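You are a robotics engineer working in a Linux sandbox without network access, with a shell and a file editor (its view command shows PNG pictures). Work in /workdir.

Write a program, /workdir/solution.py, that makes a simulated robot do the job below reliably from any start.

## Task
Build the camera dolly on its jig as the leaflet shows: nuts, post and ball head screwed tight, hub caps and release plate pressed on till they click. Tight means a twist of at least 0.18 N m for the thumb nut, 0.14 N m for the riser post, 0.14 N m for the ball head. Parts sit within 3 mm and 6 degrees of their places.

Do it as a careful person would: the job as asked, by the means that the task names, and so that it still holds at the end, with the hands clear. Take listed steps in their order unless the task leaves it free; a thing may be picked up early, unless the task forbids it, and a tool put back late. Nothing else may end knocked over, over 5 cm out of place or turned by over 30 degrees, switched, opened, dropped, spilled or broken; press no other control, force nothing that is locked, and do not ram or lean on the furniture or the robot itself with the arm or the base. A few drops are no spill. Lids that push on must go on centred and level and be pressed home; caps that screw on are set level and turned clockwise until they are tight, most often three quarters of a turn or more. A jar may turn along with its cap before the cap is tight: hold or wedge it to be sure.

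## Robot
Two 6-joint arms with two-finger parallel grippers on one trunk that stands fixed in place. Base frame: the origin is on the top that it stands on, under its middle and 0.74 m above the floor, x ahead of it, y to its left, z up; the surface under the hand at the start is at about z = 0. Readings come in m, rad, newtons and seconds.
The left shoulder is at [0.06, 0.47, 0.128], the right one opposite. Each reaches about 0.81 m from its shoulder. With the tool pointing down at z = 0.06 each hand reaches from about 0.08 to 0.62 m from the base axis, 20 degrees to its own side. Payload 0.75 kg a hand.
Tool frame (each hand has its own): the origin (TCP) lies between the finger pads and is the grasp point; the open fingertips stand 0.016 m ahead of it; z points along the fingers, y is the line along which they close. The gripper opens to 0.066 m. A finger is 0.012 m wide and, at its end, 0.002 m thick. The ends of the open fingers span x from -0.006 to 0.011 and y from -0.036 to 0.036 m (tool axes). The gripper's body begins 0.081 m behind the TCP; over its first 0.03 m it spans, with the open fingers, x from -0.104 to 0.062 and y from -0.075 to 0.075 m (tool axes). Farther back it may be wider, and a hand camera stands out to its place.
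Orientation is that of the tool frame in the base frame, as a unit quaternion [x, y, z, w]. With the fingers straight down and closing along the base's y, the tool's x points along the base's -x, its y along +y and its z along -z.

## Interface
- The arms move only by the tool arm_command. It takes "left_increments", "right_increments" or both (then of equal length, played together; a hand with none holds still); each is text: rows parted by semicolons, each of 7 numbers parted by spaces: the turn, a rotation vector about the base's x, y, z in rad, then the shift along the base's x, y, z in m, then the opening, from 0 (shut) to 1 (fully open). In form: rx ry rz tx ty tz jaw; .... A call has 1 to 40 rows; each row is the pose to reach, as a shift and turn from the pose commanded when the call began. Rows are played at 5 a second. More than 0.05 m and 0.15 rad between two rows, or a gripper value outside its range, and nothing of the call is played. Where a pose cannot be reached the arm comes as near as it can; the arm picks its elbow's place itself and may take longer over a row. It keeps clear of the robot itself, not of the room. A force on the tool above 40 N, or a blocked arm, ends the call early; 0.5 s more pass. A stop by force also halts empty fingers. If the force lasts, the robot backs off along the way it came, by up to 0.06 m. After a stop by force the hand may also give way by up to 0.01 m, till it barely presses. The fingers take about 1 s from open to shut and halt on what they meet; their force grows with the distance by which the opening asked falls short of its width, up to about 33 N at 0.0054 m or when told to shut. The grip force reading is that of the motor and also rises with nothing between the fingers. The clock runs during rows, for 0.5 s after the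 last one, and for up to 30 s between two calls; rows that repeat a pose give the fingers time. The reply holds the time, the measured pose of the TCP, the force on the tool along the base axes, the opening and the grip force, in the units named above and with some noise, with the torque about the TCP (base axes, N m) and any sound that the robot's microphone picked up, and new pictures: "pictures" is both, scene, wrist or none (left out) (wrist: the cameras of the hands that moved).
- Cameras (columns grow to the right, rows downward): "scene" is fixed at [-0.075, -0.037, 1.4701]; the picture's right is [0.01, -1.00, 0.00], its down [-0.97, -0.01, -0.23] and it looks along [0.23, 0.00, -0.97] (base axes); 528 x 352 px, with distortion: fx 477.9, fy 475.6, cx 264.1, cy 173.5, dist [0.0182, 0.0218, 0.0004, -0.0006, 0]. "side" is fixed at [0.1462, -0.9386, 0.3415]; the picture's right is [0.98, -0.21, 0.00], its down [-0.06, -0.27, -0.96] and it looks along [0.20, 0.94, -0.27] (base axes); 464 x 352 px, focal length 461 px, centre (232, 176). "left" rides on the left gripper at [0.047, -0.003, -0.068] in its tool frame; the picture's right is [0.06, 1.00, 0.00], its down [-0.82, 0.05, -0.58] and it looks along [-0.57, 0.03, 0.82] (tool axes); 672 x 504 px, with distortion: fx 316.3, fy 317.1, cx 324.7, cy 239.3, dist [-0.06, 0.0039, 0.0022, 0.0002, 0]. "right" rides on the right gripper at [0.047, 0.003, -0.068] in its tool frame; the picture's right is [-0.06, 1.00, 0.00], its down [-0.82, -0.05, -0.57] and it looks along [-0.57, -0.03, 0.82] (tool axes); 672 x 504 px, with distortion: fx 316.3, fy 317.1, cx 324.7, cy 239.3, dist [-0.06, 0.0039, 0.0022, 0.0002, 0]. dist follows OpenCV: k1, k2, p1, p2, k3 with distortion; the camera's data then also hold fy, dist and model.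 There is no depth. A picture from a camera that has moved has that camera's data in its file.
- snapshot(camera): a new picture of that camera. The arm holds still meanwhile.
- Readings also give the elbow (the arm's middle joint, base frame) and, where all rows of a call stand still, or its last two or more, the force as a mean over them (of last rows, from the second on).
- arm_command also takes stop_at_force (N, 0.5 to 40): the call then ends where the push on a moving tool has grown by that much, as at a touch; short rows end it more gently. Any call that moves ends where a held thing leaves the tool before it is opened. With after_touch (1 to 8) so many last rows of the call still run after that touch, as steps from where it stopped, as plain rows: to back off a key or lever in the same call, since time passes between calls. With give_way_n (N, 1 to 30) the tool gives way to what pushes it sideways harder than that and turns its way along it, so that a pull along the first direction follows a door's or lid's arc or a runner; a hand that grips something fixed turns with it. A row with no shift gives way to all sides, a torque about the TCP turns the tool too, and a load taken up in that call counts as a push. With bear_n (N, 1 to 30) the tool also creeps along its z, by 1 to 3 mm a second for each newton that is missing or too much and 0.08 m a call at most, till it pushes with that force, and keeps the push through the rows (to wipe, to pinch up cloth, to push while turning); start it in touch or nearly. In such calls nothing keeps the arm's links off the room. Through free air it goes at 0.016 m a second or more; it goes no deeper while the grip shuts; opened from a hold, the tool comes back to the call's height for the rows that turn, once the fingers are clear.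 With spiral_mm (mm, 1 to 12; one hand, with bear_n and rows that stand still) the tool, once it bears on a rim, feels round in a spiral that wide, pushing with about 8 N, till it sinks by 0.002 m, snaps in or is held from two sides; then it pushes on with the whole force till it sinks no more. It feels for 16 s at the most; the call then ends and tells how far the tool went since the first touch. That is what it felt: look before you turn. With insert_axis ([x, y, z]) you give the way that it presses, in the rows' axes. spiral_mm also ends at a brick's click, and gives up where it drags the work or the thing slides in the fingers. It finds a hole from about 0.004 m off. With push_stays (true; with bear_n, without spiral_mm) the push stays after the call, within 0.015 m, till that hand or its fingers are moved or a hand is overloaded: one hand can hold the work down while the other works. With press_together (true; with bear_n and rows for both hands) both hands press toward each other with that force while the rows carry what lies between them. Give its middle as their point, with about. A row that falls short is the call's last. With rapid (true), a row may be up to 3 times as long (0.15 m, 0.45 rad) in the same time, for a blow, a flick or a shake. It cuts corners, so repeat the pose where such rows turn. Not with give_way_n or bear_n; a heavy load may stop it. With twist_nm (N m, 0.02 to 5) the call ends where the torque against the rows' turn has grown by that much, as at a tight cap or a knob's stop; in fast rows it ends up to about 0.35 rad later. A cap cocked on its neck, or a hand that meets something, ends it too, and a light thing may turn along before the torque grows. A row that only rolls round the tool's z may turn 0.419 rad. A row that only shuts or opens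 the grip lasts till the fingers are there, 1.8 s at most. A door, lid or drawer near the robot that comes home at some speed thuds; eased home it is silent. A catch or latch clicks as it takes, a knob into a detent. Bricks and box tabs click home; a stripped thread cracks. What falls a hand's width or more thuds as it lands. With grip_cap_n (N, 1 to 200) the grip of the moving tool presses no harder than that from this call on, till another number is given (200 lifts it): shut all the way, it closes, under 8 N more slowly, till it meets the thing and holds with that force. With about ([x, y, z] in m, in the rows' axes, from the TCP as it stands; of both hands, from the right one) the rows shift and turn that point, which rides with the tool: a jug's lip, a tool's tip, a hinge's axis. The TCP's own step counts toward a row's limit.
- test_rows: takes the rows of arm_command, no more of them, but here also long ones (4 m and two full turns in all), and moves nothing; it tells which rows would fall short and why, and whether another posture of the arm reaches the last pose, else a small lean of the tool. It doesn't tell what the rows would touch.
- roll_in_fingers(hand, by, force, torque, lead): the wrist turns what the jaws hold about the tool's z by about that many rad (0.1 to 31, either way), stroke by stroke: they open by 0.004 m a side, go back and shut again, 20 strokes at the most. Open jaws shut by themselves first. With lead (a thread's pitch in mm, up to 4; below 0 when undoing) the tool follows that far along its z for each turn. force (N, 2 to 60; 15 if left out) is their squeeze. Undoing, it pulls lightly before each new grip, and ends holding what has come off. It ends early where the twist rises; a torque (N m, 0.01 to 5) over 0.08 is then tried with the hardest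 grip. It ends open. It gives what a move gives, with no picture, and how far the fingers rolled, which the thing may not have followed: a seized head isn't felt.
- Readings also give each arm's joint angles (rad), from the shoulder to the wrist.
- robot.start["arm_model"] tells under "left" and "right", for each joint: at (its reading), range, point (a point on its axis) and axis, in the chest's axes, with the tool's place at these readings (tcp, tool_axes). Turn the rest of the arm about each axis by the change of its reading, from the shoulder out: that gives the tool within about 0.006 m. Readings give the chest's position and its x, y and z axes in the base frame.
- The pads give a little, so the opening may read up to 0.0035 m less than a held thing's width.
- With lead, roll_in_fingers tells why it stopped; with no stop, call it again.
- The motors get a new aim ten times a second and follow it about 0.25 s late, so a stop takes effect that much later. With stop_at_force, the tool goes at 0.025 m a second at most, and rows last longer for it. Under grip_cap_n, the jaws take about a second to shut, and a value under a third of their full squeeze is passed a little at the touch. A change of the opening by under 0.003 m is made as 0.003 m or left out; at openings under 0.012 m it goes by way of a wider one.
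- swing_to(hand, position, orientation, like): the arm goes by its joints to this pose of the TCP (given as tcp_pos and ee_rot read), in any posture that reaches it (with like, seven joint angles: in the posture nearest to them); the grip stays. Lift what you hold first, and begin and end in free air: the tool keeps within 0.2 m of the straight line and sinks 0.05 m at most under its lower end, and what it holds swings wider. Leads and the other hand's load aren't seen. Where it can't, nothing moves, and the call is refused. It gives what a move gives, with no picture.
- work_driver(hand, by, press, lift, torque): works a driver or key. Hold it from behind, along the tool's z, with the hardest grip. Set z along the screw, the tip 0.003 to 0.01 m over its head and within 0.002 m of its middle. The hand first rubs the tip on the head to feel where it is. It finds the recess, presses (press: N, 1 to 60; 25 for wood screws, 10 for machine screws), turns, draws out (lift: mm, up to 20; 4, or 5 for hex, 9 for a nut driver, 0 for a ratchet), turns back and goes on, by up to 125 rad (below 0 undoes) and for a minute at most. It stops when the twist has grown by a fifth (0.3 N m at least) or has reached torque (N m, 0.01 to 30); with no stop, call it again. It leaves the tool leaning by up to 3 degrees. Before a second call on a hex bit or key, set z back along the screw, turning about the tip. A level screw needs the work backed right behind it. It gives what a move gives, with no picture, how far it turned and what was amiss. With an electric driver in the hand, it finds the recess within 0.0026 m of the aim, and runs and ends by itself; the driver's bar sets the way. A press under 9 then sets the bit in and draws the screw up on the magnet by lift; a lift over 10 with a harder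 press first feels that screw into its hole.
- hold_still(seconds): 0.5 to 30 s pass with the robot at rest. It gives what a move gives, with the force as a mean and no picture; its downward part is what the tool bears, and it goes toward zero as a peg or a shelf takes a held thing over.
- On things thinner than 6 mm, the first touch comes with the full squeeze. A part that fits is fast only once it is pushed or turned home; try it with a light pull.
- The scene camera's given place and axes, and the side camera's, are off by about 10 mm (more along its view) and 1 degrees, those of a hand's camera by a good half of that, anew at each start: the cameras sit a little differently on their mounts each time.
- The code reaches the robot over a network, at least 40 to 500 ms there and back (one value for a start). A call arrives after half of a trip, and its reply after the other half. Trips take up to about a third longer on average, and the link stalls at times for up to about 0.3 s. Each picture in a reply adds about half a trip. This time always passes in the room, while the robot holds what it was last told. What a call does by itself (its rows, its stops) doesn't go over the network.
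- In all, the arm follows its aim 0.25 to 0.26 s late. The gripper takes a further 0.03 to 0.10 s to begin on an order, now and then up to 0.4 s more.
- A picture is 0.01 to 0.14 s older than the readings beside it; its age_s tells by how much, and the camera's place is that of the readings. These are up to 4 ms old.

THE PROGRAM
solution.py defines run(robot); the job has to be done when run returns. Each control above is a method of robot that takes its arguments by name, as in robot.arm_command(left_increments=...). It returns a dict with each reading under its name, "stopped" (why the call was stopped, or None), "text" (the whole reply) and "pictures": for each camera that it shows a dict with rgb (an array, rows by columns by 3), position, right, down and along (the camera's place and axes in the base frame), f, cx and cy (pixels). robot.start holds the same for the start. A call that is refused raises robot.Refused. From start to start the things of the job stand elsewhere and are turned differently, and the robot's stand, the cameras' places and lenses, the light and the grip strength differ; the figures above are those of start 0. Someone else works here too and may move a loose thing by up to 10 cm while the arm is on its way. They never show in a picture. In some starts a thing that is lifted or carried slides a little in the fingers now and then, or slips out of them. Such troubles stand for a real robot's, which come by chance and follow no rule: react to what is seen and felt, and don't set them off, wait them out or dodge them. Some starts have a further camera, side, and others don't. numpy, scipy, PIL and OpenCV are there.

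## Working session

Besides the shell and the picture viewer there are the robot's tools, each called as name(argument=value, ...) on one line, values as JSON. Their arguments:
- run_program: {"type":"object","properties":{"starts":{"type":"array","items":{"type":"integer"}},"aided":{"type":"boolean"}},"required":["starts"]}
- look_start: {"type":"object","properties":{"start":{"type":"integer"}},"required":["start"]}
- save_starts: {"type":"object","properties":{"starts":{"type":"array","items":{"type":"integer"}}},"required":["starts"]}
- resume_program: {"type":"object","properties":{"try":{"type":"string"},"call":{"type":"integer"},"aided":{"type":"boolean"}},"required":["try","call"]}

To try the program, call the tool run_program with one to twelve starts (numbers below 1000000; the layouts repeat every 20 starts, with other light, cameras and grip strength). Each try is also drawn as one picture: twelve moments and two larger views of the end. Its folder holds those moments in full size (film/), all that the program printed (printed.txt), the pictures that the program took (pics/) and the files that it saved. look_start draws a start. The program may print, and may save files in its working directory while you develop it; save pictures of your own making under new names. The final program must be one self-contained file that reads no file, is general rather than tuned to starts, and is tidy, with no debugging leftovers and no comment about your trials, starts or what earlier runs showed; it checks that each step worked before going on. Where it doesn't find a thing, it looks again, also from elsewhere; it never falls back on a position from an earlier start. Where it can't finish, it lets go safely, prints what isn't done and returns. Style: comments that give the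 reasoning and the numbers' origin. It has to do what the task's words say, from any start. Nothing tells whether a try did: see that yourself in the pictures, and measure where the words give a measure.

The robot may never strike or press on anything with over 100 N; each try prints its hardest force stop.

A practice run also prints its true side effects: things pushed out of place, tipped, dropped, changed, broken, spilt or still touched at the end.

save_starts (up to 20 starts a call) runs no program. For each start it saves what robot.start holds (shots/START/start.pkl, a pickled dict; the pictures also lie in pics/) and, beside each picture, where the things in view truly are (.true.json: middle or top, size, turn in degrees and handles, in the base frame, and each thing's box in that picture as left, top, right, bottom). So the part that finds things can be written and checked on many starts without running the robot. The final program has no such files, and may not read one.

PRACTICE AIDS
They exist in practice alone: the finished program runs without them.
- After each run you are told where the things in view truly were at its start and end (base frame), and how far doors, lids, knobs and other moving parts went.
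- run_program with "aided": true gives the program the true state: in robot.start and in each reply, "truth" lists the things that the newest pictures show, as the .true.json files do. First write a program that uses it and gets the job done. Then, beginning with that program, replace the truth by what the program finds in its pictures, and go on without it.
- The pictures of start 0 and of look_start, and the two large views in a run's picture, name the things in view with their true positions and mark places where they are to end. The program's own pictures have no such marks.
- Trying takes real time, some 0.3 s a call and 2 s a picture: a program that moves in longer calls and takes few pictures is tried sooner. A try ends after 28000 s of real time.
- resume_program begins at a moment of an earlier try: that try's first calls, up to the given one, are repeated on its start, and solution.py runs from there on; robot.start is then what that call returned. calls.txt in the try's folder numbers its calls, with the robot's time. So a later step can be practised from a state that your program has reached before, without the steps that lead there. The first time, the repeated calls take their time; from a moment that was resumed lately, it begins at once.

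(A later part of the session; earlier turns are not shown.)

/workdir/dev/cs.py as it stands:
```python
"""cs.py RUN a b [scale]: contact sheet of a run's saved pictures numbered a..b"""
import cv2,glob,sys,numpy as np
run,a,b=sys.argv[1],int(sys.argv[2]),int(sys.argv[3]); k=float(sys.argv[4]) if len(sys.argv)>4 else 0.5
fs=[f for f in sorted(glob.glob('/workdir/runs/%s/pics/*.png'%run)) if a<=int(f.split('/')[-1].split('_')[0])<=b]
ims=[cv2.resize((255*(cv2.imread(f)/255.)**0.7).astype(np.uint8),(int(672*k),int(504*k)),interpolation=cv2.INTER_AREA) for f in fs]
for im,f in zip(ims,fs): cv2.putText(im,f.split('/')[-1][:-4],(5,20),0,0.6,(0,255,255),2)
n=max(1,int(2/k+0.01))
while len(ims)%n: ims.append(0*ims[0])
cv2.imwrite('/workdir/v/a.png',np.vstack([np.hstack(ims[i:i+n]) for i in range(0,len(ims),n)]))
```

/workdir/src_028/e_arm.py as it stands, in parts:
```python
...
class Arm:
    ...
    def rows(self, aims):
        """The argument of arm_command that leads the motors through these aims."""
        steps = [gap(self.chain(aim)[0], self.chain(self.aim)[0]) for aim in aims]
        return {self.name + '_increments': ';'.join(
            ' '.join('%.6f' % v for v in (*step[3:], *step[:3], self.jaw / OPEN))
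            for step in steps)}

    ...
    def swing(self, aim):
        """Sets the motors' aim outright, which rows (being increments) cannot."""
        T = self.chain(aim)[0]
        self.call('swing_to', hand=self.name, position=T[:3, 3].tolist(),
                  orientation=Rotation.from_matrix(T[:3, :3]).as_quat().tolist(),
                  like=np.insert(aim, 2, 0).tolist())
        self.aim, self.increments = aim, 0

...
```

run_program(starts=[94,95,96,97,98,99,100,101,102,103,104,105])

```text
start 94: the program ran to its end; ended at 1327 s after 557 calls; force stops 1, the hardest at 40 N; side effects: none; picture: runs/029_start94/film.png
truly, at the start (base frame, m): dolly axle middle [0.477, -0.048, 0.011], turned 97.0 degrees; skate wheel middle [0.32, 0.175, 0.037], turned 0.0 degrees; skate wheel middle [0.32, -0.125, 0.037], turned 0.0 degrees; dolly axle middle [0.51, -0.248, 0.011], turned -9.0 degrees; skate wheel middle [0.32, 0.245, 0.037], turned 0.0 degrees; skate wheel middle [0.32, -0.195, 0.037], turned 0.0 degrees; thumb nut middle [0.308, 0.39, 0.018], turned 158.0 degrees; hub cap middle [0.235, 0.175, 0.019], turned 19.0 degrees; hub cap middle [0.235, -0.125, 0.019], turned 19.0 degrees; thumb nut middle [0.41, -0.387, 0.009], turned -102.0 degrees; hub cap middle [0.235, 0.245, 0.019], turned 19.0 degrees; hub cap middle [0.235, -0.195, 0.019], turned 19.0 degrees; riser post middle [0.184, 0.161, 0.024], turned 52.0 degrees; ball head middle [0.489, -0.343, 0.02], turned -8.0 degrees; release plate middle [0.255, -0.267, 0.018], turned -143.0 degrees; dolly deck middle [0.315, 0.025, 0.051], turned -90.0 degrees
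truly, at the end (base frame, m): dolly axle middle [0.247, 0.025, 0.05], turned 90.0 degrees; skate wheel middle [0.383, 0.072, 0.05], turned -1.0 degrees; skate wheel middle [0.382, -0.02, 0.05], turned 179.0 degrees; dolly axle middle [0.383, 0.026, 0.05], turned 89.0 degrees; skate wheel middle [0.247, 0.071, 0.049], turned 180.0 degrees; skate wheel middle [0.247, -0.021, 0.05], turned 0.0 degrees; thumb nut middle [0.383, 0.025, 0.065], turned -98.0 degrees; hub cap middle [0.247, 0.092, 0.05], turned 18.0 degrees; hub cap middle [0.382, -0.041, 0.05], turned 0.0 degrees; thumb nut middle [0.247, 0.026, 0.065], turned -170.0 degrees; hub cap middle [0.384, 0.092, 0.05], turned 2.0 degrees; hub cap middle [0.247, -0.041, 0.05], turned 1.0 degrees; riser post middle [0.315, 0.026, 0.067], turned 166.0 degrees; ball head middle [0.315, 0.026, 0.11], turned -92.0 degrees; release plate middle [0.315, 0.026, 0.142], turned -92.0 degrees; white plug middle [0.319, -0.455, 0.006], turned -179.0 degrees
axle: the axle is not where it was

start 95: the program ran to its end; ended at 1104 s after 538 calls; force stops 0; side effects: none; picture: runs/029_start95/film.png
truly, at the start (base frame, m): dolly axle middle [0.371, 0.086, 0.019], turned 1.0 degrees; skate wheel middle [0.32, 0.175, 0.037], turned 0.0 degrees; skate wheel middle [0.32, -0.125, 0.037], turned 0.0 degrees; dolly axle middle [0.404, -0.226, 0.019], turned 104.0 degrees; skate wheel middle [0.32, 0.245, 0.037], turned 0.0 degrees; skate wheel middle [0.32, -0.195, 0.037], turned 0.0 degrees; thumb nut middle [0.173, 0.244, 0.018], turned -21.0 degrees; hub cap middle [0.235, 0.175, 0.019], turned 19.0 degrees; hub cap middle [0.235, -0.125, 0.019], turned 19.0 degrees; thumb nut middle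 [0.422, -0.389, 0.007], turned -32.0 degrees; hub cap middle [0.235, 0.245, 0.019], turned 19.0 degrees; hub cap middle [0.235, -0.195, 0.019], turned 19.0 degrees; riser post middle [0.21, 0.356, 0.024], turned 105.0 degrees; ball head middle [0.493, -0.227, 0.02], turned 81.0 degrees; release plate middle [0.212, -0.311, 0.018], turned -49.0 degrees; dolly deck middle [0.315, 0.025, 0.051], turned -90.0 degrees
truly, at the end (base frame, m): dolly axle middle [0.248, 0.025, 0.05], turned -90.0 degrees; skate wheel middle [0.384, 0.071, 0.049], turned -1.0 degrees; skate wheel middle [0.383, -0.021, 0.05], turned 179.0 degrees; dolly axle middle [0.383, 0.025, 0.05], turned 89.0 degrees; skate wheel middle [0.248, 0.071, 0.049], turned 180.0 degrees; skate wheel middle [0.247, -0.021, 0.05], turned 0.0 degrees; thumb nut middle [0.383, 0.025, 0.065], turned 118.0 degrees; hub cap middle [0.384, 0.092, 0.05], turned 3.0 degrees; hub cap middle [0.383, -0.041, 0.05], turned 177.0 degrees; thumb nut middle [0.247, 0.026, 0.065], turned 92.0 degrees; hub cap middle [0.248, 0.092, 0.05], turned 2.0 degrees; hub cap middle [0.247, -0.041, 0.05], turned 177.0 degrees; riser post middle [0.315, 0.025, 0.067], turned -155.0 degrees; ball head middle [0.315, 0.025, 0.11], turned -88.0 degrees; release plate middle [0.315, 0.025, 0.142], turned 91.0 degrees; white plug middle [0.319, -0.455, 0.006], turned -179.0 degrees

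start 96: the program ran to its end; ended at 691 s after 312 calls; force stops 0; side effects: none; picture: runs/029_start96/film.png
truly, at the start (base frame, m): dolly axle middle [0.508, 0.11, 0.019], turned 83.0 degrees; skate wheel middle [0.37, 0.225, 0.037], turned 0.0 degrees; skate wheel middle [0.37, -0.075, 0.037], turned 0.0 degrees; dolly axle middle [0.411, -0.301, 0.019], turned 86.0 degrees; skate wheel middle [0.37, 0.295, 0.037], turned 0.0 degrees; skate wheel middle [0.37, -0.145, 0.037], turned 0.0 degrees; thumb nut middle [0.241, 0.262, 0.018], turned 129.0 degrees; hub cap middle [0.285, 0.225, 0.019], turned 19.0 degrees; hub cap middle [0.285, -0.075, 0.019], turned 19.0 degrees; thumb nut middle [0.352, -0.244, 0.018], turned -22.0 degrees; hub cap middle [0.285, 0.295, 0.019], turned 19.0 degrees; hub cap middle [0.285, -0.145, 0.019], turned 19.0 degrees; riser post middle [0.42, 0.384, 0.024], turned 144.0 degrees; ball head middle [0.549, -0.192, 0.02], turned 28.0 degrees; release plate middle [0.227, -0.103, 0.018], turned 173.0 degrees; dolly deck middle [0.365, 0.075, 0.051], turned -90.0 degrees
truly, at the end (base frame, m): dolly axle middle [0.433, 0.075, 0.053], turned 76.0 degrees; skate wheel middle [0.37, 0.225, 0.037], turned 0.0 degrees; skate wheel middle [0.37, -0.075, 0.037], turned 0.0 degrees; dolly axle middle [0.296, 0.076, 0.05], turned 89.0 degrees; skate wheel middle [0.37, 0.295, 0.037], turned 0.0 degrees; skate wheel middle [0.37, -0.145, 0.037], turned 0.0 degrees; thumb nut middle [0.432, 0.075, 0.068], turned 140.0 degrees; hub cap middle [0.285, 0.225, 0.019], turned 19.0 degrees; hub cap middle [0.285, -0.075, 0.019], turned 19.0 degrees; thumb nut middle [0.352, -0.244, 0.018], turned -22.0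 degrees; hub cap middle [0.285, 0.295, 0.019], turned 19.0 degrees; hub cap middle [0.285, -0.145, 0.019], turned 19.0 degrees; riser post middle [0.419, 0.382, 0.024], turned -126.0 degrees; ball head middle [0.549, -0.192, 0.02], turned 28.0 degrees; release plate middle [0.227, -0.103, 0.018], turned 173.0 degrees; red plug middle [0.361, 0.545, 0.007], turned -2.0 degrees
thumb nut: the thumb nut is not home
thumb nut: the thumb nut is not home
thumb nut: the thumb nut is not home
thumb nut: the thumb nut is not home
thumb nut: the thumb nut is not home
thumb nut: the thumb nut is not home
thumb nut: the thumb nut is not home
thumb nut: the thumb nut is not home
thumb nut: the thumb nut is not home
thumb nut: the thumb nut is not home
thumb nut: the thumb nut is not home
thumb nut: the thumb nut is not home
thumb nut: the thumb nut is not home
Stopped, as the thumb nut could not be put on. Not mounted: 2 x thumb nut, 4 x wheel, 4 x hub cap, 1 x riser post, 1 x ball head, 1 x release plate

start 97: the program ran to its end; ended at 1103 s after 533 calls; force stops 0; side effects: none; picture: runs/029_start97/film.png
truly, at the start (base frame, m): dolly axle middle [0.433, 0.152, 0.019], turned -153.0 degrees; skate wheel middle [0.32, 0.075, 0.037], turned 0.0 degrees; skate wheel middle [0.32, -0.225, 0.037], turned 0.0 degrees; dolly axle middle [0.486, -0.443, 0.008], turned -79.0 degrees; skate wheel middle [0.32, 0.145, 0.037], turned 0.0 degrees; skate wheel middle [0.32, -0.295, 0.037], turned 0.0 degrees; thumb nut middle [0.469, 0.219, 0.012], turned 172.0 degrees; hub cap middle [0.235, 0.075, 0.019], turned 19.0 degrees; hub cap middle [0.235, -0.225, 0.019], turned 19.0 degrees; thumb nut middle [0.334, -0.333, 0.018], turned -177.0 degrees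; hub cap middle [0.235, 0.145, 0.019], turned 19.0 degrees; hub cap middle [0.235, -0.295, 0.019], turned 19.0 degrees; riser post middle [0.385, 0.272, 0.024], turned 28.0 degrees; ball head middle [0.363, -0.411, 0.031], turned 25.0 degrees; release plate middle [0.167, -0.263, 0.017], turned 158.0 degrees; dolly deck middle [0.315, -0.075, 0.051], turned -90.0 degrees
truly, at the end (base frame, m): dolly axle middle [0.247, -0.074, 0.05], turned 89.0 degrees; skate wheel middle [0.248, -0.028, 0.049], turned -1.0 degrees; skate wheel middle [0.383, -0.122, 0.05], turned 179.0 degrees; dolly axle middle [0.384, -0.076, 0.05], turned 89.0 degrees; skate wheel middle [0.384, -0.03, 0.049], turned -1.0 degrees; skate wheel middle [0.247, -0.12, 0.05], turned -1.0 degrees; thumb nut middle [0.247, -0.074, 0.065], turned -78.0 degrees; hub cap middle [0.385, -0.009, 0.05], turned 138.0 degrees; hub cap middle [0.382, -0.142, 0.05], turned 18.0 degrees; thumb nut middle [0.383, -0.076, 0.065], turned -81.0 degrees; hub cap middle [0.248, -0.008, 0.05], turned 5.0 degrees; hub cap middle [0.246, -0.141, 0.05], turned 174.0 degrees; riser post middle [0.315, -0.075, 0.067], turned 154.0 degrees; ball head middle [0.315, -0.075, 0.11], turned -91.0 degrees; release plate middle [0.315, -0.075, 0.142], turned 89.0 degrees; white plug middle [0.319, -0.555, 0.006], turned -179.0 degrees
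riser post: the riser post is not where it was
riser post: the riser post is not where it was

start 98: the program ran to its end; ended at 1079 s after 519 calls; force stops 0; side effects: none; picture: runs/029_start98/film.png
truly, at the start (base frame, m): dolly axle middle [0.506, 0.193, 0.019], turned -64.0 degrees; skate wheel middle [0.37, 0.125, 0.037], turned 0.0 degrees; skate wheel middle [0.37, -0.175, 0.037], turned 0.0 degrees; dolly axle middle [0.479, -0.228, 0.019], turned 38.0 degrees; skate wheel middle [0.37, 0.195, 0.037], turned 0.0 degrees; skate wheel middle [0.37, -0.245, 0.037], turned 0.0 degrees; thumb nut middle [0.4, 0.305, 0.018], turned 77.0 degrees; hub cap middle [0.285, 0.125, 0.019], turned 19.0 degrees; hub cap middle [0.285, -0.175, 0.019], turned 19.0 degrees; thumb nut middle [0.353, -0.382, 0.018], turned 103.0 degrees; hub cap middle [0.285, 0.195, 0.019], turned 19.0 degrees; hub cap middle [0.285, -0.245, 0.019], turned 19.0 degrees; riser post middle [0.297, 0.271, 0.024], turned 97.0 degrees; ball head middle [0.482, -0.312, 0.031], turned -175.0 degrees; release plate middle [0.303, -0.292, 0.018], turned 69.0 degrees; dolly deck middle [0.365, -0.025, 0.051], turned -90.0 degrees
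truly, at the end (base frame, m): dolly axle middle [0.296, -0.025, 0.05], turned -91.0 degrees; skate wheel middle [0.434, 0.019, 0.05], turned 179.0 degrees; skate wheel middle [0.432, -0.073, 0.05], turned 179.0 degrees; dolly axle middle [0.433, -0.027, 0.05], turned 89.0 degrees; skate wheel middle [0.297, 0.021, 0.049], turned 179.0 degrees; skate wheel middle [0.296, -0.071, 0.05], turned -1.0 degrees; thumb nut middle [0.297, -0.024, 0.065], turned 161.0 degrees; hub cap middle [0.434, 0.04, 0.05], turned 177.0 degrees; hub cap middle [0.431, -0.093, 0.05], turned 0.0 degrees; thumb nut middle [0.433, -0.026, 0.065], turned -179.0 degrees; hub cap middle [0.295, -0.091, 0.05], turned 170.0 degrees; riser post middle [0.365, -0.025, 0.067], turned -73.0 degrees; ball head middle [0.365, -0.025, 0.11], turned -91.0 degrees; release plate middle [0.365, -0.025, 0.142], turned -90.0 degrees; white plug middle [0.369, -0.505, 0.006], turned -179.0 degrees; red plug middle [0.319, 0.445, 0.007], turned -2.0 degrees

start 99: the program ran to its end; ended at 1068 s after 531 calls; force stops 0; side effects: none; picture: runs/029_start99/film.png
truly, at the start (base frame, m): dolly axle middle [0.419, -0.108, 0.019], turned 23.0 degrees; skate wheel middle [0.32, 0.175, 0.037], turned 0.0 degrees; skate wheel middle [0.32, -0.125, 0.037], turned 0.0 degrees; dolly axle middle [0.499, -0.23, 0.011], turned -168.0 degrees; skate wheel middle [0.32, 0.245, 0.037], turned 0.0 degrees; skate wheel middle [0.32, -0.195, 0.037], turned 0.0 degrees; thumb nut middle [0.174, 0.272, 0.018], turned -143.0 degrees; hub cap middle [0.235, 0.175, 0.019], turned 19.0 degrees; hub cap middle [0.235, -0.125, 0.019], turned 19.0 degrees; thumb nut middle [0.429, -0.389,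 0.009], turned 129.0 degrees; hub cap middle [0.235, 0.245, 0.019], turned 19.0 degrees; hub cap middle [0.235, -0.195, 0.019], turned 19.0 degrees; riser post middle [0.349, 0.422, 0.023], turned -111.0 degrees; ball head middle [0.387, -0.246, 0.031], turned 119.0 degrees; release plate middle [0.167, -0.288, 0.018], turned 49.0 degrees; dolly deck middle [0.315, 0.025, 0.051], turned -90.0 degrees
truly, at the end (base frame, m): dolly axle middle [0.247, 0.026, 0.05], turned 90.0 degrees; skate wheel middle [0.384, 0.072, 0.049], turned 180.0 degrees; skate wheel middle [0.383, -0.02, 0.05], turned 180.0 degrees; dolly axle middle [0.383, 0.026, 0.05], turned -90.0 degrees; skate wheel middle [0.247, 0.072, 0.049], turned 180.0 degrees; skate wheel middle [0.247, -0.02, 0.05], turned 0.0 degrees; thumb nut middle [0.383, 0.026, 0.065], turned -17.0 degrees; hub cap middle [0.247, 0.093, 0.05], turned 1.0 degrees; hub cap middle [0.247, -0.04, 0.05], turned 5.0 degrees; thumb nut middle [0.247, 0.026, 0.065], turned -108.0 degrees; hub cap middle [0.384, 0.093, 0.05], turned 177.0 degrees; hub cap middle [0.383, -0.04, 0.05], turned 179.0 degrees; riser post middle [0.315, 0.026, 0.067], turned 124.0 degrees; ball head middle [0.315, 0.026, 0.11], turned -89.0 degrees; release plate middle [0.315, 0.026, 0.142], turned -90.0 degrees; red plug middle [0.311, 0.495, 0.007], turned -2.0 degrees
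ball head: the left arm was stopped: stopped in row 1 (left hand): the held thing left the tool; the commanded pose is now the measured one

start 100: the program ran to its end; ended at 1338 s after 570 calls; force stops 0; side effects: none; picture: runs/029_start100/film.png
truly, at the start (base frame, m): dolly axle middle [0.35, 0.089, 0.019], turned 161.0 degrees; skate wheel middle [0.32, 0.175, 0.037], turned 0.0 degrees; skate wheel middle [0.32, -0.125, 0.037], turned 0.0 degrees; dolly axle middle [0.433, -0.2, 0.019], turned -132.0 degrees; skate wheel middle [0.32, 0.245, 0.037], turned 0.0 degrees; skate wheel middle [0.32, -0.195, 0.037], turned 0.0 degrees; thumb nut middle [0.188, 0.256, 0.018], turned 120.0 degrees; hub cap middle [0.235, 0.175, 0.019], turned 19.0 degrees; hub cap middle [0.235, -0.125, 0.019], turned 19.0 degrees; thumb nut middle [0.291, -0.383, 0.012], turned 86.0 degrees; hub cap middle [0.235, 0.245, 0.019], turned 19.0 degrees; hub cap middle [0.235, -0.195, 0.019], turned 19.0 degrees; riser post middle [0.439, 0.389, 0.024], turned 122.0 degrees; ball head middle [0.494, -0.363, 0.023], turned -126.0 degrees; release plate middle [0.148, -0.149, 0.007], turned 2.0 degrees; dolly deck middle [0.315, 0.025, 0.051], turned -90.0 degrees
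truly, at the end (base frame, m): dolly axle middle [0.246, 0.025, 0.05], turned 90.0 degrees; skate wheel middle [0.383, 0.072, 0.049], turned 0.0 degrees; skate wheel middle [0.383, -0.021, 0.05], turned -180.0 degrees; dolly axle middle [0.383, 0.026, 0.05], turned -90.0 degrees; skate wheel middle [0.247, 0.071, 0.049], turned 180.0 degrees; skate wheel middle [0.246, -0.021, 0.05], turned 0.0 degrees; thumb nut middle [0.383, 0.025, 0.065], turned -138.0 degrees; hub cap middle [0.247, 0.092, 0.05], turned 1.0 degrees; hub cap middle [0.383, -0.041, 0.05], turned 177.0 degrees; thumb nut middle [0.247, 0.026, 0.065], turned -156.0 degrees; hub cap middle [0.383, 0.092, 0.05], turned 178.0 degrees; hub cap middle [0.246, -0.041, 0.05], turned 177.0 degrees; riser post middle [0.315, 0.025, 0.067], turned -180.0 degrees; ball head middle [0.315, 0.026, 0.11], turned -88.0 degrees; release plate middle [0.315, 0.026, 0.142], turned -88.0 degrees; white plug middle [0.319, -0.455, 0.006], turned -179.0 degrees
ball head: the right arm was stopped: stopped in row 6 (right hand): the held thing left the tool; the commanded pose is now the measured one
ball head: the left arm was stopped: stopped in row 4 (left hand): the held thing left the tool; the commanded pose is now the measured one

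start 101: the program ran to its end; ended at 1178 s after 550 calls; force stops 0; side effects: none; picture: runs/029_start101/film.png
truly, at the start (base frame, m): dolly axle middle [0.452, 0.173, 0.019], turned -108.0 degrees; skate wheel middle [0.32, 0.175, 0.037], turned 0.0 degrees; skate wheel middle [0.32, -0.125, 0.037], turned 0.0 degrees; dolly axle middle [0.473, -0.298, 0.015], turned 113.0 degrees; skate wheel middle [0.32, 0.245, 0.037], turned 0.0 degrees; skate wheel middle [0.32, -0.195, 0.037], turned 0.0 degrees; thumb nut middle [0.185, 0.282, 0.018], turned -119.0 degrees; hub cap middle [0.235, 0.175, 0.019], turned 19.0 degrees; hub cap middle [0.235, -0.125, 0.019], turned 19.0 degrees; thumb nut middle [0.306, -0.325, 0.018], turned -122.0 degrees; hub cap middle [0.235, 0.245, 0.019], turned 19.0 degrees; hub cap middle [0.235, -0.195, 0.019], turned 19.0 degrees; riser post middle [0.274, 0.304, 0.024], turned -79.0 degrees; ball head middle [0.372, -0.371, 0.029], turned 167.0 degrees; release plate middle [0.143, -0.078, 0.007], turned -139.0 degrees; dolly deck middle [0.315, 0.025, 0.051], turned -90.0 degrees
truly, at the end (base frame, m): dolly axle middle [0.383, 0.025, 0.05], turned -91.0 degrees; skate wheel middle [0.383, 0.071, 0.049], turned -1.0 degrees; skate wheel middle [0.382, -0.021, 0.05], turned 179.0 degrees; dolly axle middle [0.247, 0.026, 0.05], turned -90.0 degrees; skate wheel middle [0.247, 0.072, 0.05], turned 0.0 degrees; skate wheel middle [0.246, -0.02, 0.05], turned 0.0 degrees; thumb nut middle [0.383, 0.025, 0.065], turned 18.0 degrees; hub cap middle [0.247, 0.092, 0.05], turned 1.0 degrees; hub cap middle [0.382, -0.041, 0.05], turned 0.0 degrees; thumb nut middle [0.247, 0.026, 0.065], turned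 50.0 degrees; hub cap middle [0.383, 0.092, 0.05], turned 1.0 degrees; hub cap middle [0.246, -0.041, 0.05], turned 4.0 degrees; riser post middle [0.315, 0.026, 0.067], turned -161.0 degrees; ball head middle [0.315, 0.026, 0.11], turned -91.0 degrees; release plate middle [0.315, 0.026, 0.142], turned 89.0 degrees; red plug middle [0.311, 0.495, 0.007], turned -2.0 degrees
riser post: the riser post is not where it was
ball head: the ball head is not where it was
release plate: there is no clear way
release plate: there is no clear way
release plate: there is no clear way

start 102: the program ran to its end; ended at 1285 s after 606 calls; force stops 0; side effects: none; picture: runs/029_start102/film.png
truly, at the start (base frame, m): dolly axle middle [0.47, 0.094, 0.019], turned 27.0 degrees; skate wheel middle [0.37, 0.125, 0.037], turned 0.0 degrees; skate wheel middle [0.37, -0.175, 0.037], turned 0.0 degrees; dolly axle middle [0.465, -0.215, 0.019], turned -90.0 degrees; skate wheel middle [0.37, 0.195, 0.037], turned 0.0 degrees; skate wheel middle [0.37, -0.245, 0.037], turned 0.0 degrees; thumb nut middle [0.393, 0.39, 0.014], turned 5.0 degrees; hub cap middle [0.285, 0.125, 0.019], turned 19.0 degrees; hub cap middle [0.285, -0.175, 0.019], turned 19.0 degrees; thumb nut middle [0.388, -0.438, 0.014], turned 4.0 degrees; hub cap middle [0.285, 0.195, 0.019], turned 19.0 degrees; hub cap middle [0.285, -0.245, 0.019], turned 19.0 degrees; riser post middle [0.463, 0.341, 0.024], turned 59.0 degrees; ball head middle [0.524, -0.245, 0.025], turned -84.0 degrees; release plate middle [0.25, -0.107, 0.018], turned -137.0 degrees; dolly deck middle [0.365, -0.025, 0.051], turned -90.0 degrees
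truly, at the end (base frame, m): dolly axle middle [0.296, -0.025, 0.05], turned -91.0 degrees; skate wheel middle [0.434, 0.02, 0.049], turned 0.0 degrees; skate wheel middle [0.433, -0.072, 0.05], turned 180.0 degrees; dolly axle middle [0.433, -0.026, 0.05], turned 90.0 degrees; skate wheel middle [0.297, 0.021, 0.049], turned 179.0 degrees; skate wheel middle [0.296, -0.071, 0.05], turned 179.0 degrees; thumb nut middle [0.433, -0.026, 0.065], turned -54.0 degrees; hub cap middle [0.298, 0.042, 0.05], turned 0.0 degrees; hub cap middle [0.295, -0.091, 0.05], turned 178.0 degrees; thumb nut middle [0.297, -0.025, 0.065], turned -90.0 degrees; hub cap middle [0.434, 0.04, 0.05], turned 2.0 degrees; hub cap middle [0.433, -0.093, 0.05], turned 2.0 degrees; riser post middle [0.365, -0.025, 0.067], turned -154.0 degrees; ball head middle [0.365, -0.025, 0.11], turned -91.0 degrees; release plate middle [0.365, -0.025, 0.142], turned -91.0 degrees; white plug middle [0.369, -0.505, 0.006], turned -179.0 degrees
thumb nut: the thumb nut is not where it was
riser post: the riser post is not where it was
riser post: the riser post is not where it was

start 103: the program ran to its end; ended at 1061 s after 525 calls; force stops 0; side effects: none; picture: runs/029_start103/film.png
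truly, at the start (base frame, m): dolly axle middle [0.464, 0.234, 0.018], turned -155.0 degrees; skate wheel middle [0.32, 0.125, 0.037], turned 0.0 degrees; skate wheel middle [0.32, -0.175, 0.037], turned 0.0 degrees; dolly axle middle [0.375, -0.416, 0.019], turned -81.0 degrees; skate wheel middle [0.32, 0.195, 0.037], turned 0.0 degrees; skate wheel middle [0.32, -0.245, 0.037], turned 0.0 degrees; thumb nut middle [0.274, 0.255, 0.018], turned 99.0 degrees; hub cap middle [0.235, 0.125, 0.019], turned 19.0 degrees; hub cap middle [0.235, -0.175, 0.019], turned 19.0 degrees; thumb nut middle [0.431, -0.433, 0.012], turned 2.0 degrees; hub cap middle [0.235, 0.195, 0.019], turned 19.0 degrees; hub cap middle [0.235, -0.245, 0.019], turned 19.0 degrees; riser post middle [0.249, 0.325, 0.024], turned -156.0 degrees; ball head middle [0.504, -0.285, 0.02], turned -108.0 degrees; release plate middle [0.241, -0.298, 0.018], turned 100.0 degrees; dolly deck middle [0.315, -0.025, 0.051], turned -90.0 degrees
truly, at the end (base frame, m): dolly axle middle [0.247, -0.025, 0.05], turned 89.0 degrees; skate wheel middle [0.384, 0.022, 0.049], turned -1.0 degrees; skate wheel middle [0.383, -0.071, 0.05], turned 179.0 degrees; dolly axle middle [0.384, -0.025, 0.05], turned 89.0 degrees; skate wheel middle [0.248, 0.021, 0.049], turned 179.0 degrees; skate wheel middle [0.246, -0.071, 0.05], turned 179.0 degrees; thumb nut middle [0.383, -0.026, 0.065], turned -147.0 degrees; hub cap middle [0.385, 0.041, 0.05], turned 0.0 degrees; hub cap middle [0.246, -0.091, 0.05], turned 172.0 degrees; thumb nut middle [0.247, -0.024, 0.065], turned 95.0 degrees; hub cap middle [0.249, 0.042, 0.05], turned 3.0 degrees; hub cap middle [0.383, -0.092, 0.05], turned 1.0 degrees; riser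 post middle [0.315, -0.025, 0.067], turned -70.0 degrees; ball head middle [0.315, -0.025, 0.11], turned -91.0 degrees; release plate middle [0.315, -0.025, 0.142], turned 89.0 degrees; white plug middle [0.319, -0.505, 0.006], turned -179.0 degrees

start 104: the program ran to its end; ended at 1230 s after 560 calls; force stops 0; side effects: none; picture: runs/029_start104/film.png
truly, at the start (base frame, m): dolly axle middle [0.423, 0.09, 0.019], turned 60.0 degrees; skate wheel middle [0.32, 0.125, 0.037], turned 0.0 degrees; skate wheel middle [0.32, -0.175, 0.037], turned 0.0 degrees; dolly axle middle [0.415, -0.215, 0.019], turned -90.0 degrees; skate wheel middle [0.32, 0.195, 0.037], turned 0.0 degrees; skate wheel middle [0.32, -0.245, 0.037], turned 0.0 degrees; thumb nut middle [0.251, 0.325, 0.018], turned 38.0 degrees; hub cap middle [0.235, 0.125, 0.019], turned 19.0 degrees; hub cap middle [0.235, -0.175, 0.019], turned 19.0 degrees; thumb nut middle [0.292, -0.308, 0.018], turned 103.0 degrees; hub cap middle [0.235, 0.195, 0.019], turned 19.0 degrees; hub cap middle [0.235, -0.245, 0.019], turned 19.0 degrees; riser post middle [0.185, 0.181, 0.024], turned 5.0 degrees; ball head middle [0.487, -0.293, 0.024], turned -126.0 degrees; release plate middle [0.19, -0.398, 0.018], turned -104.0 degrees; dolly deck middle [0.315, -0.025, 0.051], turned -90.0 degrees
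truly, at the end (base frame, m): dolly axle middle [0.247, -0.025, 0.05], turned 89.0 degrees; skate wheel middle [0.383, 0.02, 0.049], turned 0.0 degrees; skate wheel middle [0.383, -0.072, 0.05], turned 180.0 degrees; dolly axle middle [0.383, -0.026, 0.05], turned -90.0 degrees; skate wheel middle [0.247, 0.021, 0.049], turned 179.0 degrees; skate wheel middle [0.246, -0.071, 0.05], turned -1.0 degrees; thumb nut middle [0.247, -0.025, 0.065], turned 117.0 degrees; hub cap middle [0.383, 0.04, 0.05], turned 178.0 degrees; hub cap middle [0.383, -0.093, 0.05], turned 2.0 degrees; thumb nut middle [0.383, -0.026, 0.065], turned -105.0 degrees; hub cap middle [0.248, 0.042, 0.05], turned 177.0 degrees; hub cap middle [0.246, -0.091, 0.05], turned 176.0 degrees; riser post middle [0.315, -0.025, 0.067], turned 116.0 degrees; ball head middle [0.315, -0.025, 0.11], turned -91.0 degrees; release plate middle [0.315, -0.025, 0.142], turned 88.0 degrees; white plug middle [0.319, -0.505, 0.006], turned -179.0 degrees
riser post: the riser post does not go on

start 105: the program ran to its end; ended at 1097 s after 513 calls; force stops 0; side effects: none; picture: runs/029_start105/film.png
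truly, at the start (base frame, m): dolly axle middle [0.441, 0.087, 0.019], turned 87.0 degrees; skate wheel middle [0.32, 0.075, 0.037], turned 0.0 degrees; skate wheel middle [0.32, -0.225, 0.037], turned 0.0 degrees; dolly axle middle [0.391, -0.336, 0.019], turned 109.0 degrees; skate wheel middle [0.32, 0.145, 0.037], turned 0.0 degrees; skate wheel middle [0.32, -0.295, 0.037], turned 0.0 degrees; thumb nut middle [0.154, 0.073, 0.007], turned -152.0 degrees; hub cap middle [0.235, 0.075, 0.019], turned 19.0 degrees; hub cap middle [0.235, -0.225, 0.019], turned 19.0 degrees; thumb nut middle [0.473, -0.472, 0.009], turned 123.0 degrees; hub cap middle [0.235, 0.145, 0.019], turned 19.0 degrees; hub cap middle [0.235, -0.295, 0.019], turned 19.0 degrees; riser post middle [0.325, 0.213, 0.024], turned -39.0 degrees; ball head middle [0.484, -0.332, 0.02], turned 17.0 degrees; release plate middle [0.181, -0.151, 0.018], turned 93.0 degrees; dolly deck middle [0.315, -0.075, 0.051], turned -90.0 degrees
truly, at the end (base frame, m): dolly axle middle [0.247, -0.074, 0.05], turned 90.0 degrees; skate wheel middle [0.247, -0.028, 0.049], turned 180.0 degrees; skate wheel middle [0.383, -0.121, 0.05], turned 180.0 degrees; dolly axle middle [0.383, -0.075, 0.05], turned 90.0 degrees; skate wheel middle [0.383, -0.029, 0.05], turned 0.0 degrees; skate wheel middle [0.247, -0.12, 0.05], turned 0.0 degrees; thumb nut middle [0.383, -0.076, 0.065], turned 19.0 degrees; hub cap middle [0.246, -0.141, 0.05], turned 2.0 degrees; thumb nut middle [0.247, -0.075, 0.065], turned -26.0 degrees; hub cap middle [0.248, -0.008, 0.05], turned 0.0 degrees; hub cap middle [0.383, -0.142, 0.05], turned 179.0 degrees; riser post middle [0.315, -0.075, 0.067], turned -63.0 degrees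; ball head middle [0.315, -0.075, 0.11], turned -91.0 degrees; release plate middle [0.315, -0.075, 0.142], turned 89.0 degrees; white plug middle [0.319, -0.555, 0.006], turned -179.0 degrees; white plug middle [0.361, -0.555, 0.006], turned -179.0 degrees
axle: the axle is not where it was
riser post: the riser post is not where it was
```

```bash
cd /workdir/dev; ls ../runs/029_start96/pics/*.png | xargs -n1 basename | tr '\n' ' '; sed -n 20,175p ../runs/029_start96/calls.txt | tr '\n' ';' | sed 's/arm_command/a/g; s/swing_to/SW/g'; python3 cs.py 029_start96 24 185 0.5
```

```text
000_left.png 000_right.png 000_scene.png 000_side.png 006_left.png 007_left.png 008_left.png 010_left.png 011_left.png 013_left.png 017_right.png 018_right.png 019_right.png 021_right.png 022_right.png 024_right.png 027_left.png 033_left.png 048_left.png 051_right.png 057_right.png 069_right.png 072_left.png 078_left.png 123_left.png 124_left.png 125_left.png 126_left.png 128_left.png 129_left.png 144_left.png 145_left.png 147_left.png 148_left.png 149_left.png 150_left.png 164_left.png 165_left.png 166_left.png 168_left.png 169_left.png 170_left.png 184_left.png 185_left.png 186_left.png 187_left.png 188_left.png 190_left.png 202_left.png 203_left.png 205_left.png 206_left.png 207_left.png 208_left.png 221_left.png 222_left.png 223_left.png 224_left.png 225_left.png 226_left.png 239_left.png 240_left.png 241_left.png 243_left.png 244_left.png 245_left.png 257_left.png 259_left.png 260_left.png 261_left.png 262_left.png 263_left.png 276_left.png 277_left.png 278_left.png 279_left.png 280_left.png 281_left.png 294_left.png 295_left.png 296_left.png 297_left.png 298_left.png 299_left.png 312_left.png 313_left.png 314_left.png 315_left.png 316_left.png 317_left.png 330_left.png 331_left.png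 332_left.png 333_left.png 334_left.png 335_left.png 349_left.png 350_left.png 351_left.png 20 114.7 s SW;21 116.8 s a;22 118.5 s a;23 120.1 s a;24 122.1 s a;25 123.5 s SW;26 125.3 s a;27 126.7 s a;28 130.7 s a;29 131.7 s SW;30 133.1 s a;31 134.5 s a;32 135.7 s a;33 136.7 s SW;34 140.7 s a;35 142.3 s a;36 144.8 s a;37 148.8 s a;38 156.5 s a;39 157.8 s SW;40 160.0 s a;41 161.6 s a;42 163.2 s a;43 167.5 s a;44 168.9 s SW;45 170.9 s a;46 172.5 s a;47 174.0 s a;48 175.1 s SW;49 176.5 s a;50 177.7 s a;51 179.2 s a;52 180.2 s SW;53 182.4 s a;54 186.2 s a;55 189.8 s a;56 191.1 s SW;57 193.3 s a;58 194.9 s a;59 196.8 s a;60 202.2 s a;61 203.6 s SW;62 205.7 s a;63 206.9 s a;64 207.9 s a;65 211.6 s a;66 213.2 s a;67 214.1 s SW;68 215.1 s a;69 218.9 s a;70 220.1 s a;71 221.7 s a;72 222.7 s a;73 226.5 s a;74 228.1 s a;75 229.1 s SW;76 230.4 s a;77 234.2 s a;78 235.6 s a;79 237.2 s a;80 238.5 s a;81 242.4 s a;82 244.0 s a;83 245.0 s SW;84 246.3 s a;85 250.1 s a;86 251.3 s a;87 253.1 s a;88 254.0 s a;89 256.6 s a;90 257.6 s SW;91 259.1 s a;92 260.1 s a;93 261.2 s a;94 262.2 s a;95 263.3 s a;96 264.2 s a;97 265.2 s a;98 266.8 s a;99 267.8 s SW;100 270.0 s a;101 272.0 s a;102 276.1 s a;103 278.2 s a;104 282.3 s a;105 288.3 s a;106 289.7 s SW;107 292.0 s a;108 293.6 s a;109 294.6 s a;110 295.7 s a;111 296.7 s SW;112 298.2 s a;113 299.2 s a;114 300.3 s a;115 301.3 s a;116 302.3 s a;117 303.9 s a;118 304.9 s SW;119 307.2 s a;120 309.6 s a;121 313.6 s a;122 315.8 s a;123 319.9 s a;124 322.9 s a;125 324.3 s SW;126 326.5 s a;127 328.1 s a;128 329.6 s a;129 330.6 s a;130 331.8 s SW;131 333.3 s a;132 334.3 s a;133 335.3 s a;134 336.2 s a;135 337.9 s a;136 338.9 s SW;137 341.1 s a;138 343.3 s a;139 349.2 s a;140 351.4 s a;141 356.8 s a;142 359.6 s a;143 361.0 s SW;144 363.2 s a;145 364.9 s a;146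 365.8 s a;147 367.0 s a;148 368.0 s SW;149 369.5 s a;150 370.5 s a;151 371.5 s a;152 372.4 s a;153 374.1 s a;154 375.2 s SW;155 377.4 s a;156 379.6 s a;157 383.7 s a;158 385.9 s a;159 389.9 s a;160 392.4 s a;161 393.8 s SW;162 396.1 s a;163 397.7 s a;164 399.2 s a;165 400.4 s a;166 401.5 s SW;167 403.0 s a;168 404.0 s a;169 405.0 s a;170 406.6 s a;171 407.6 s SW;172 409.8 s a;173 412.0 s a;174 416.1 s a;175 418.3 s a;
```

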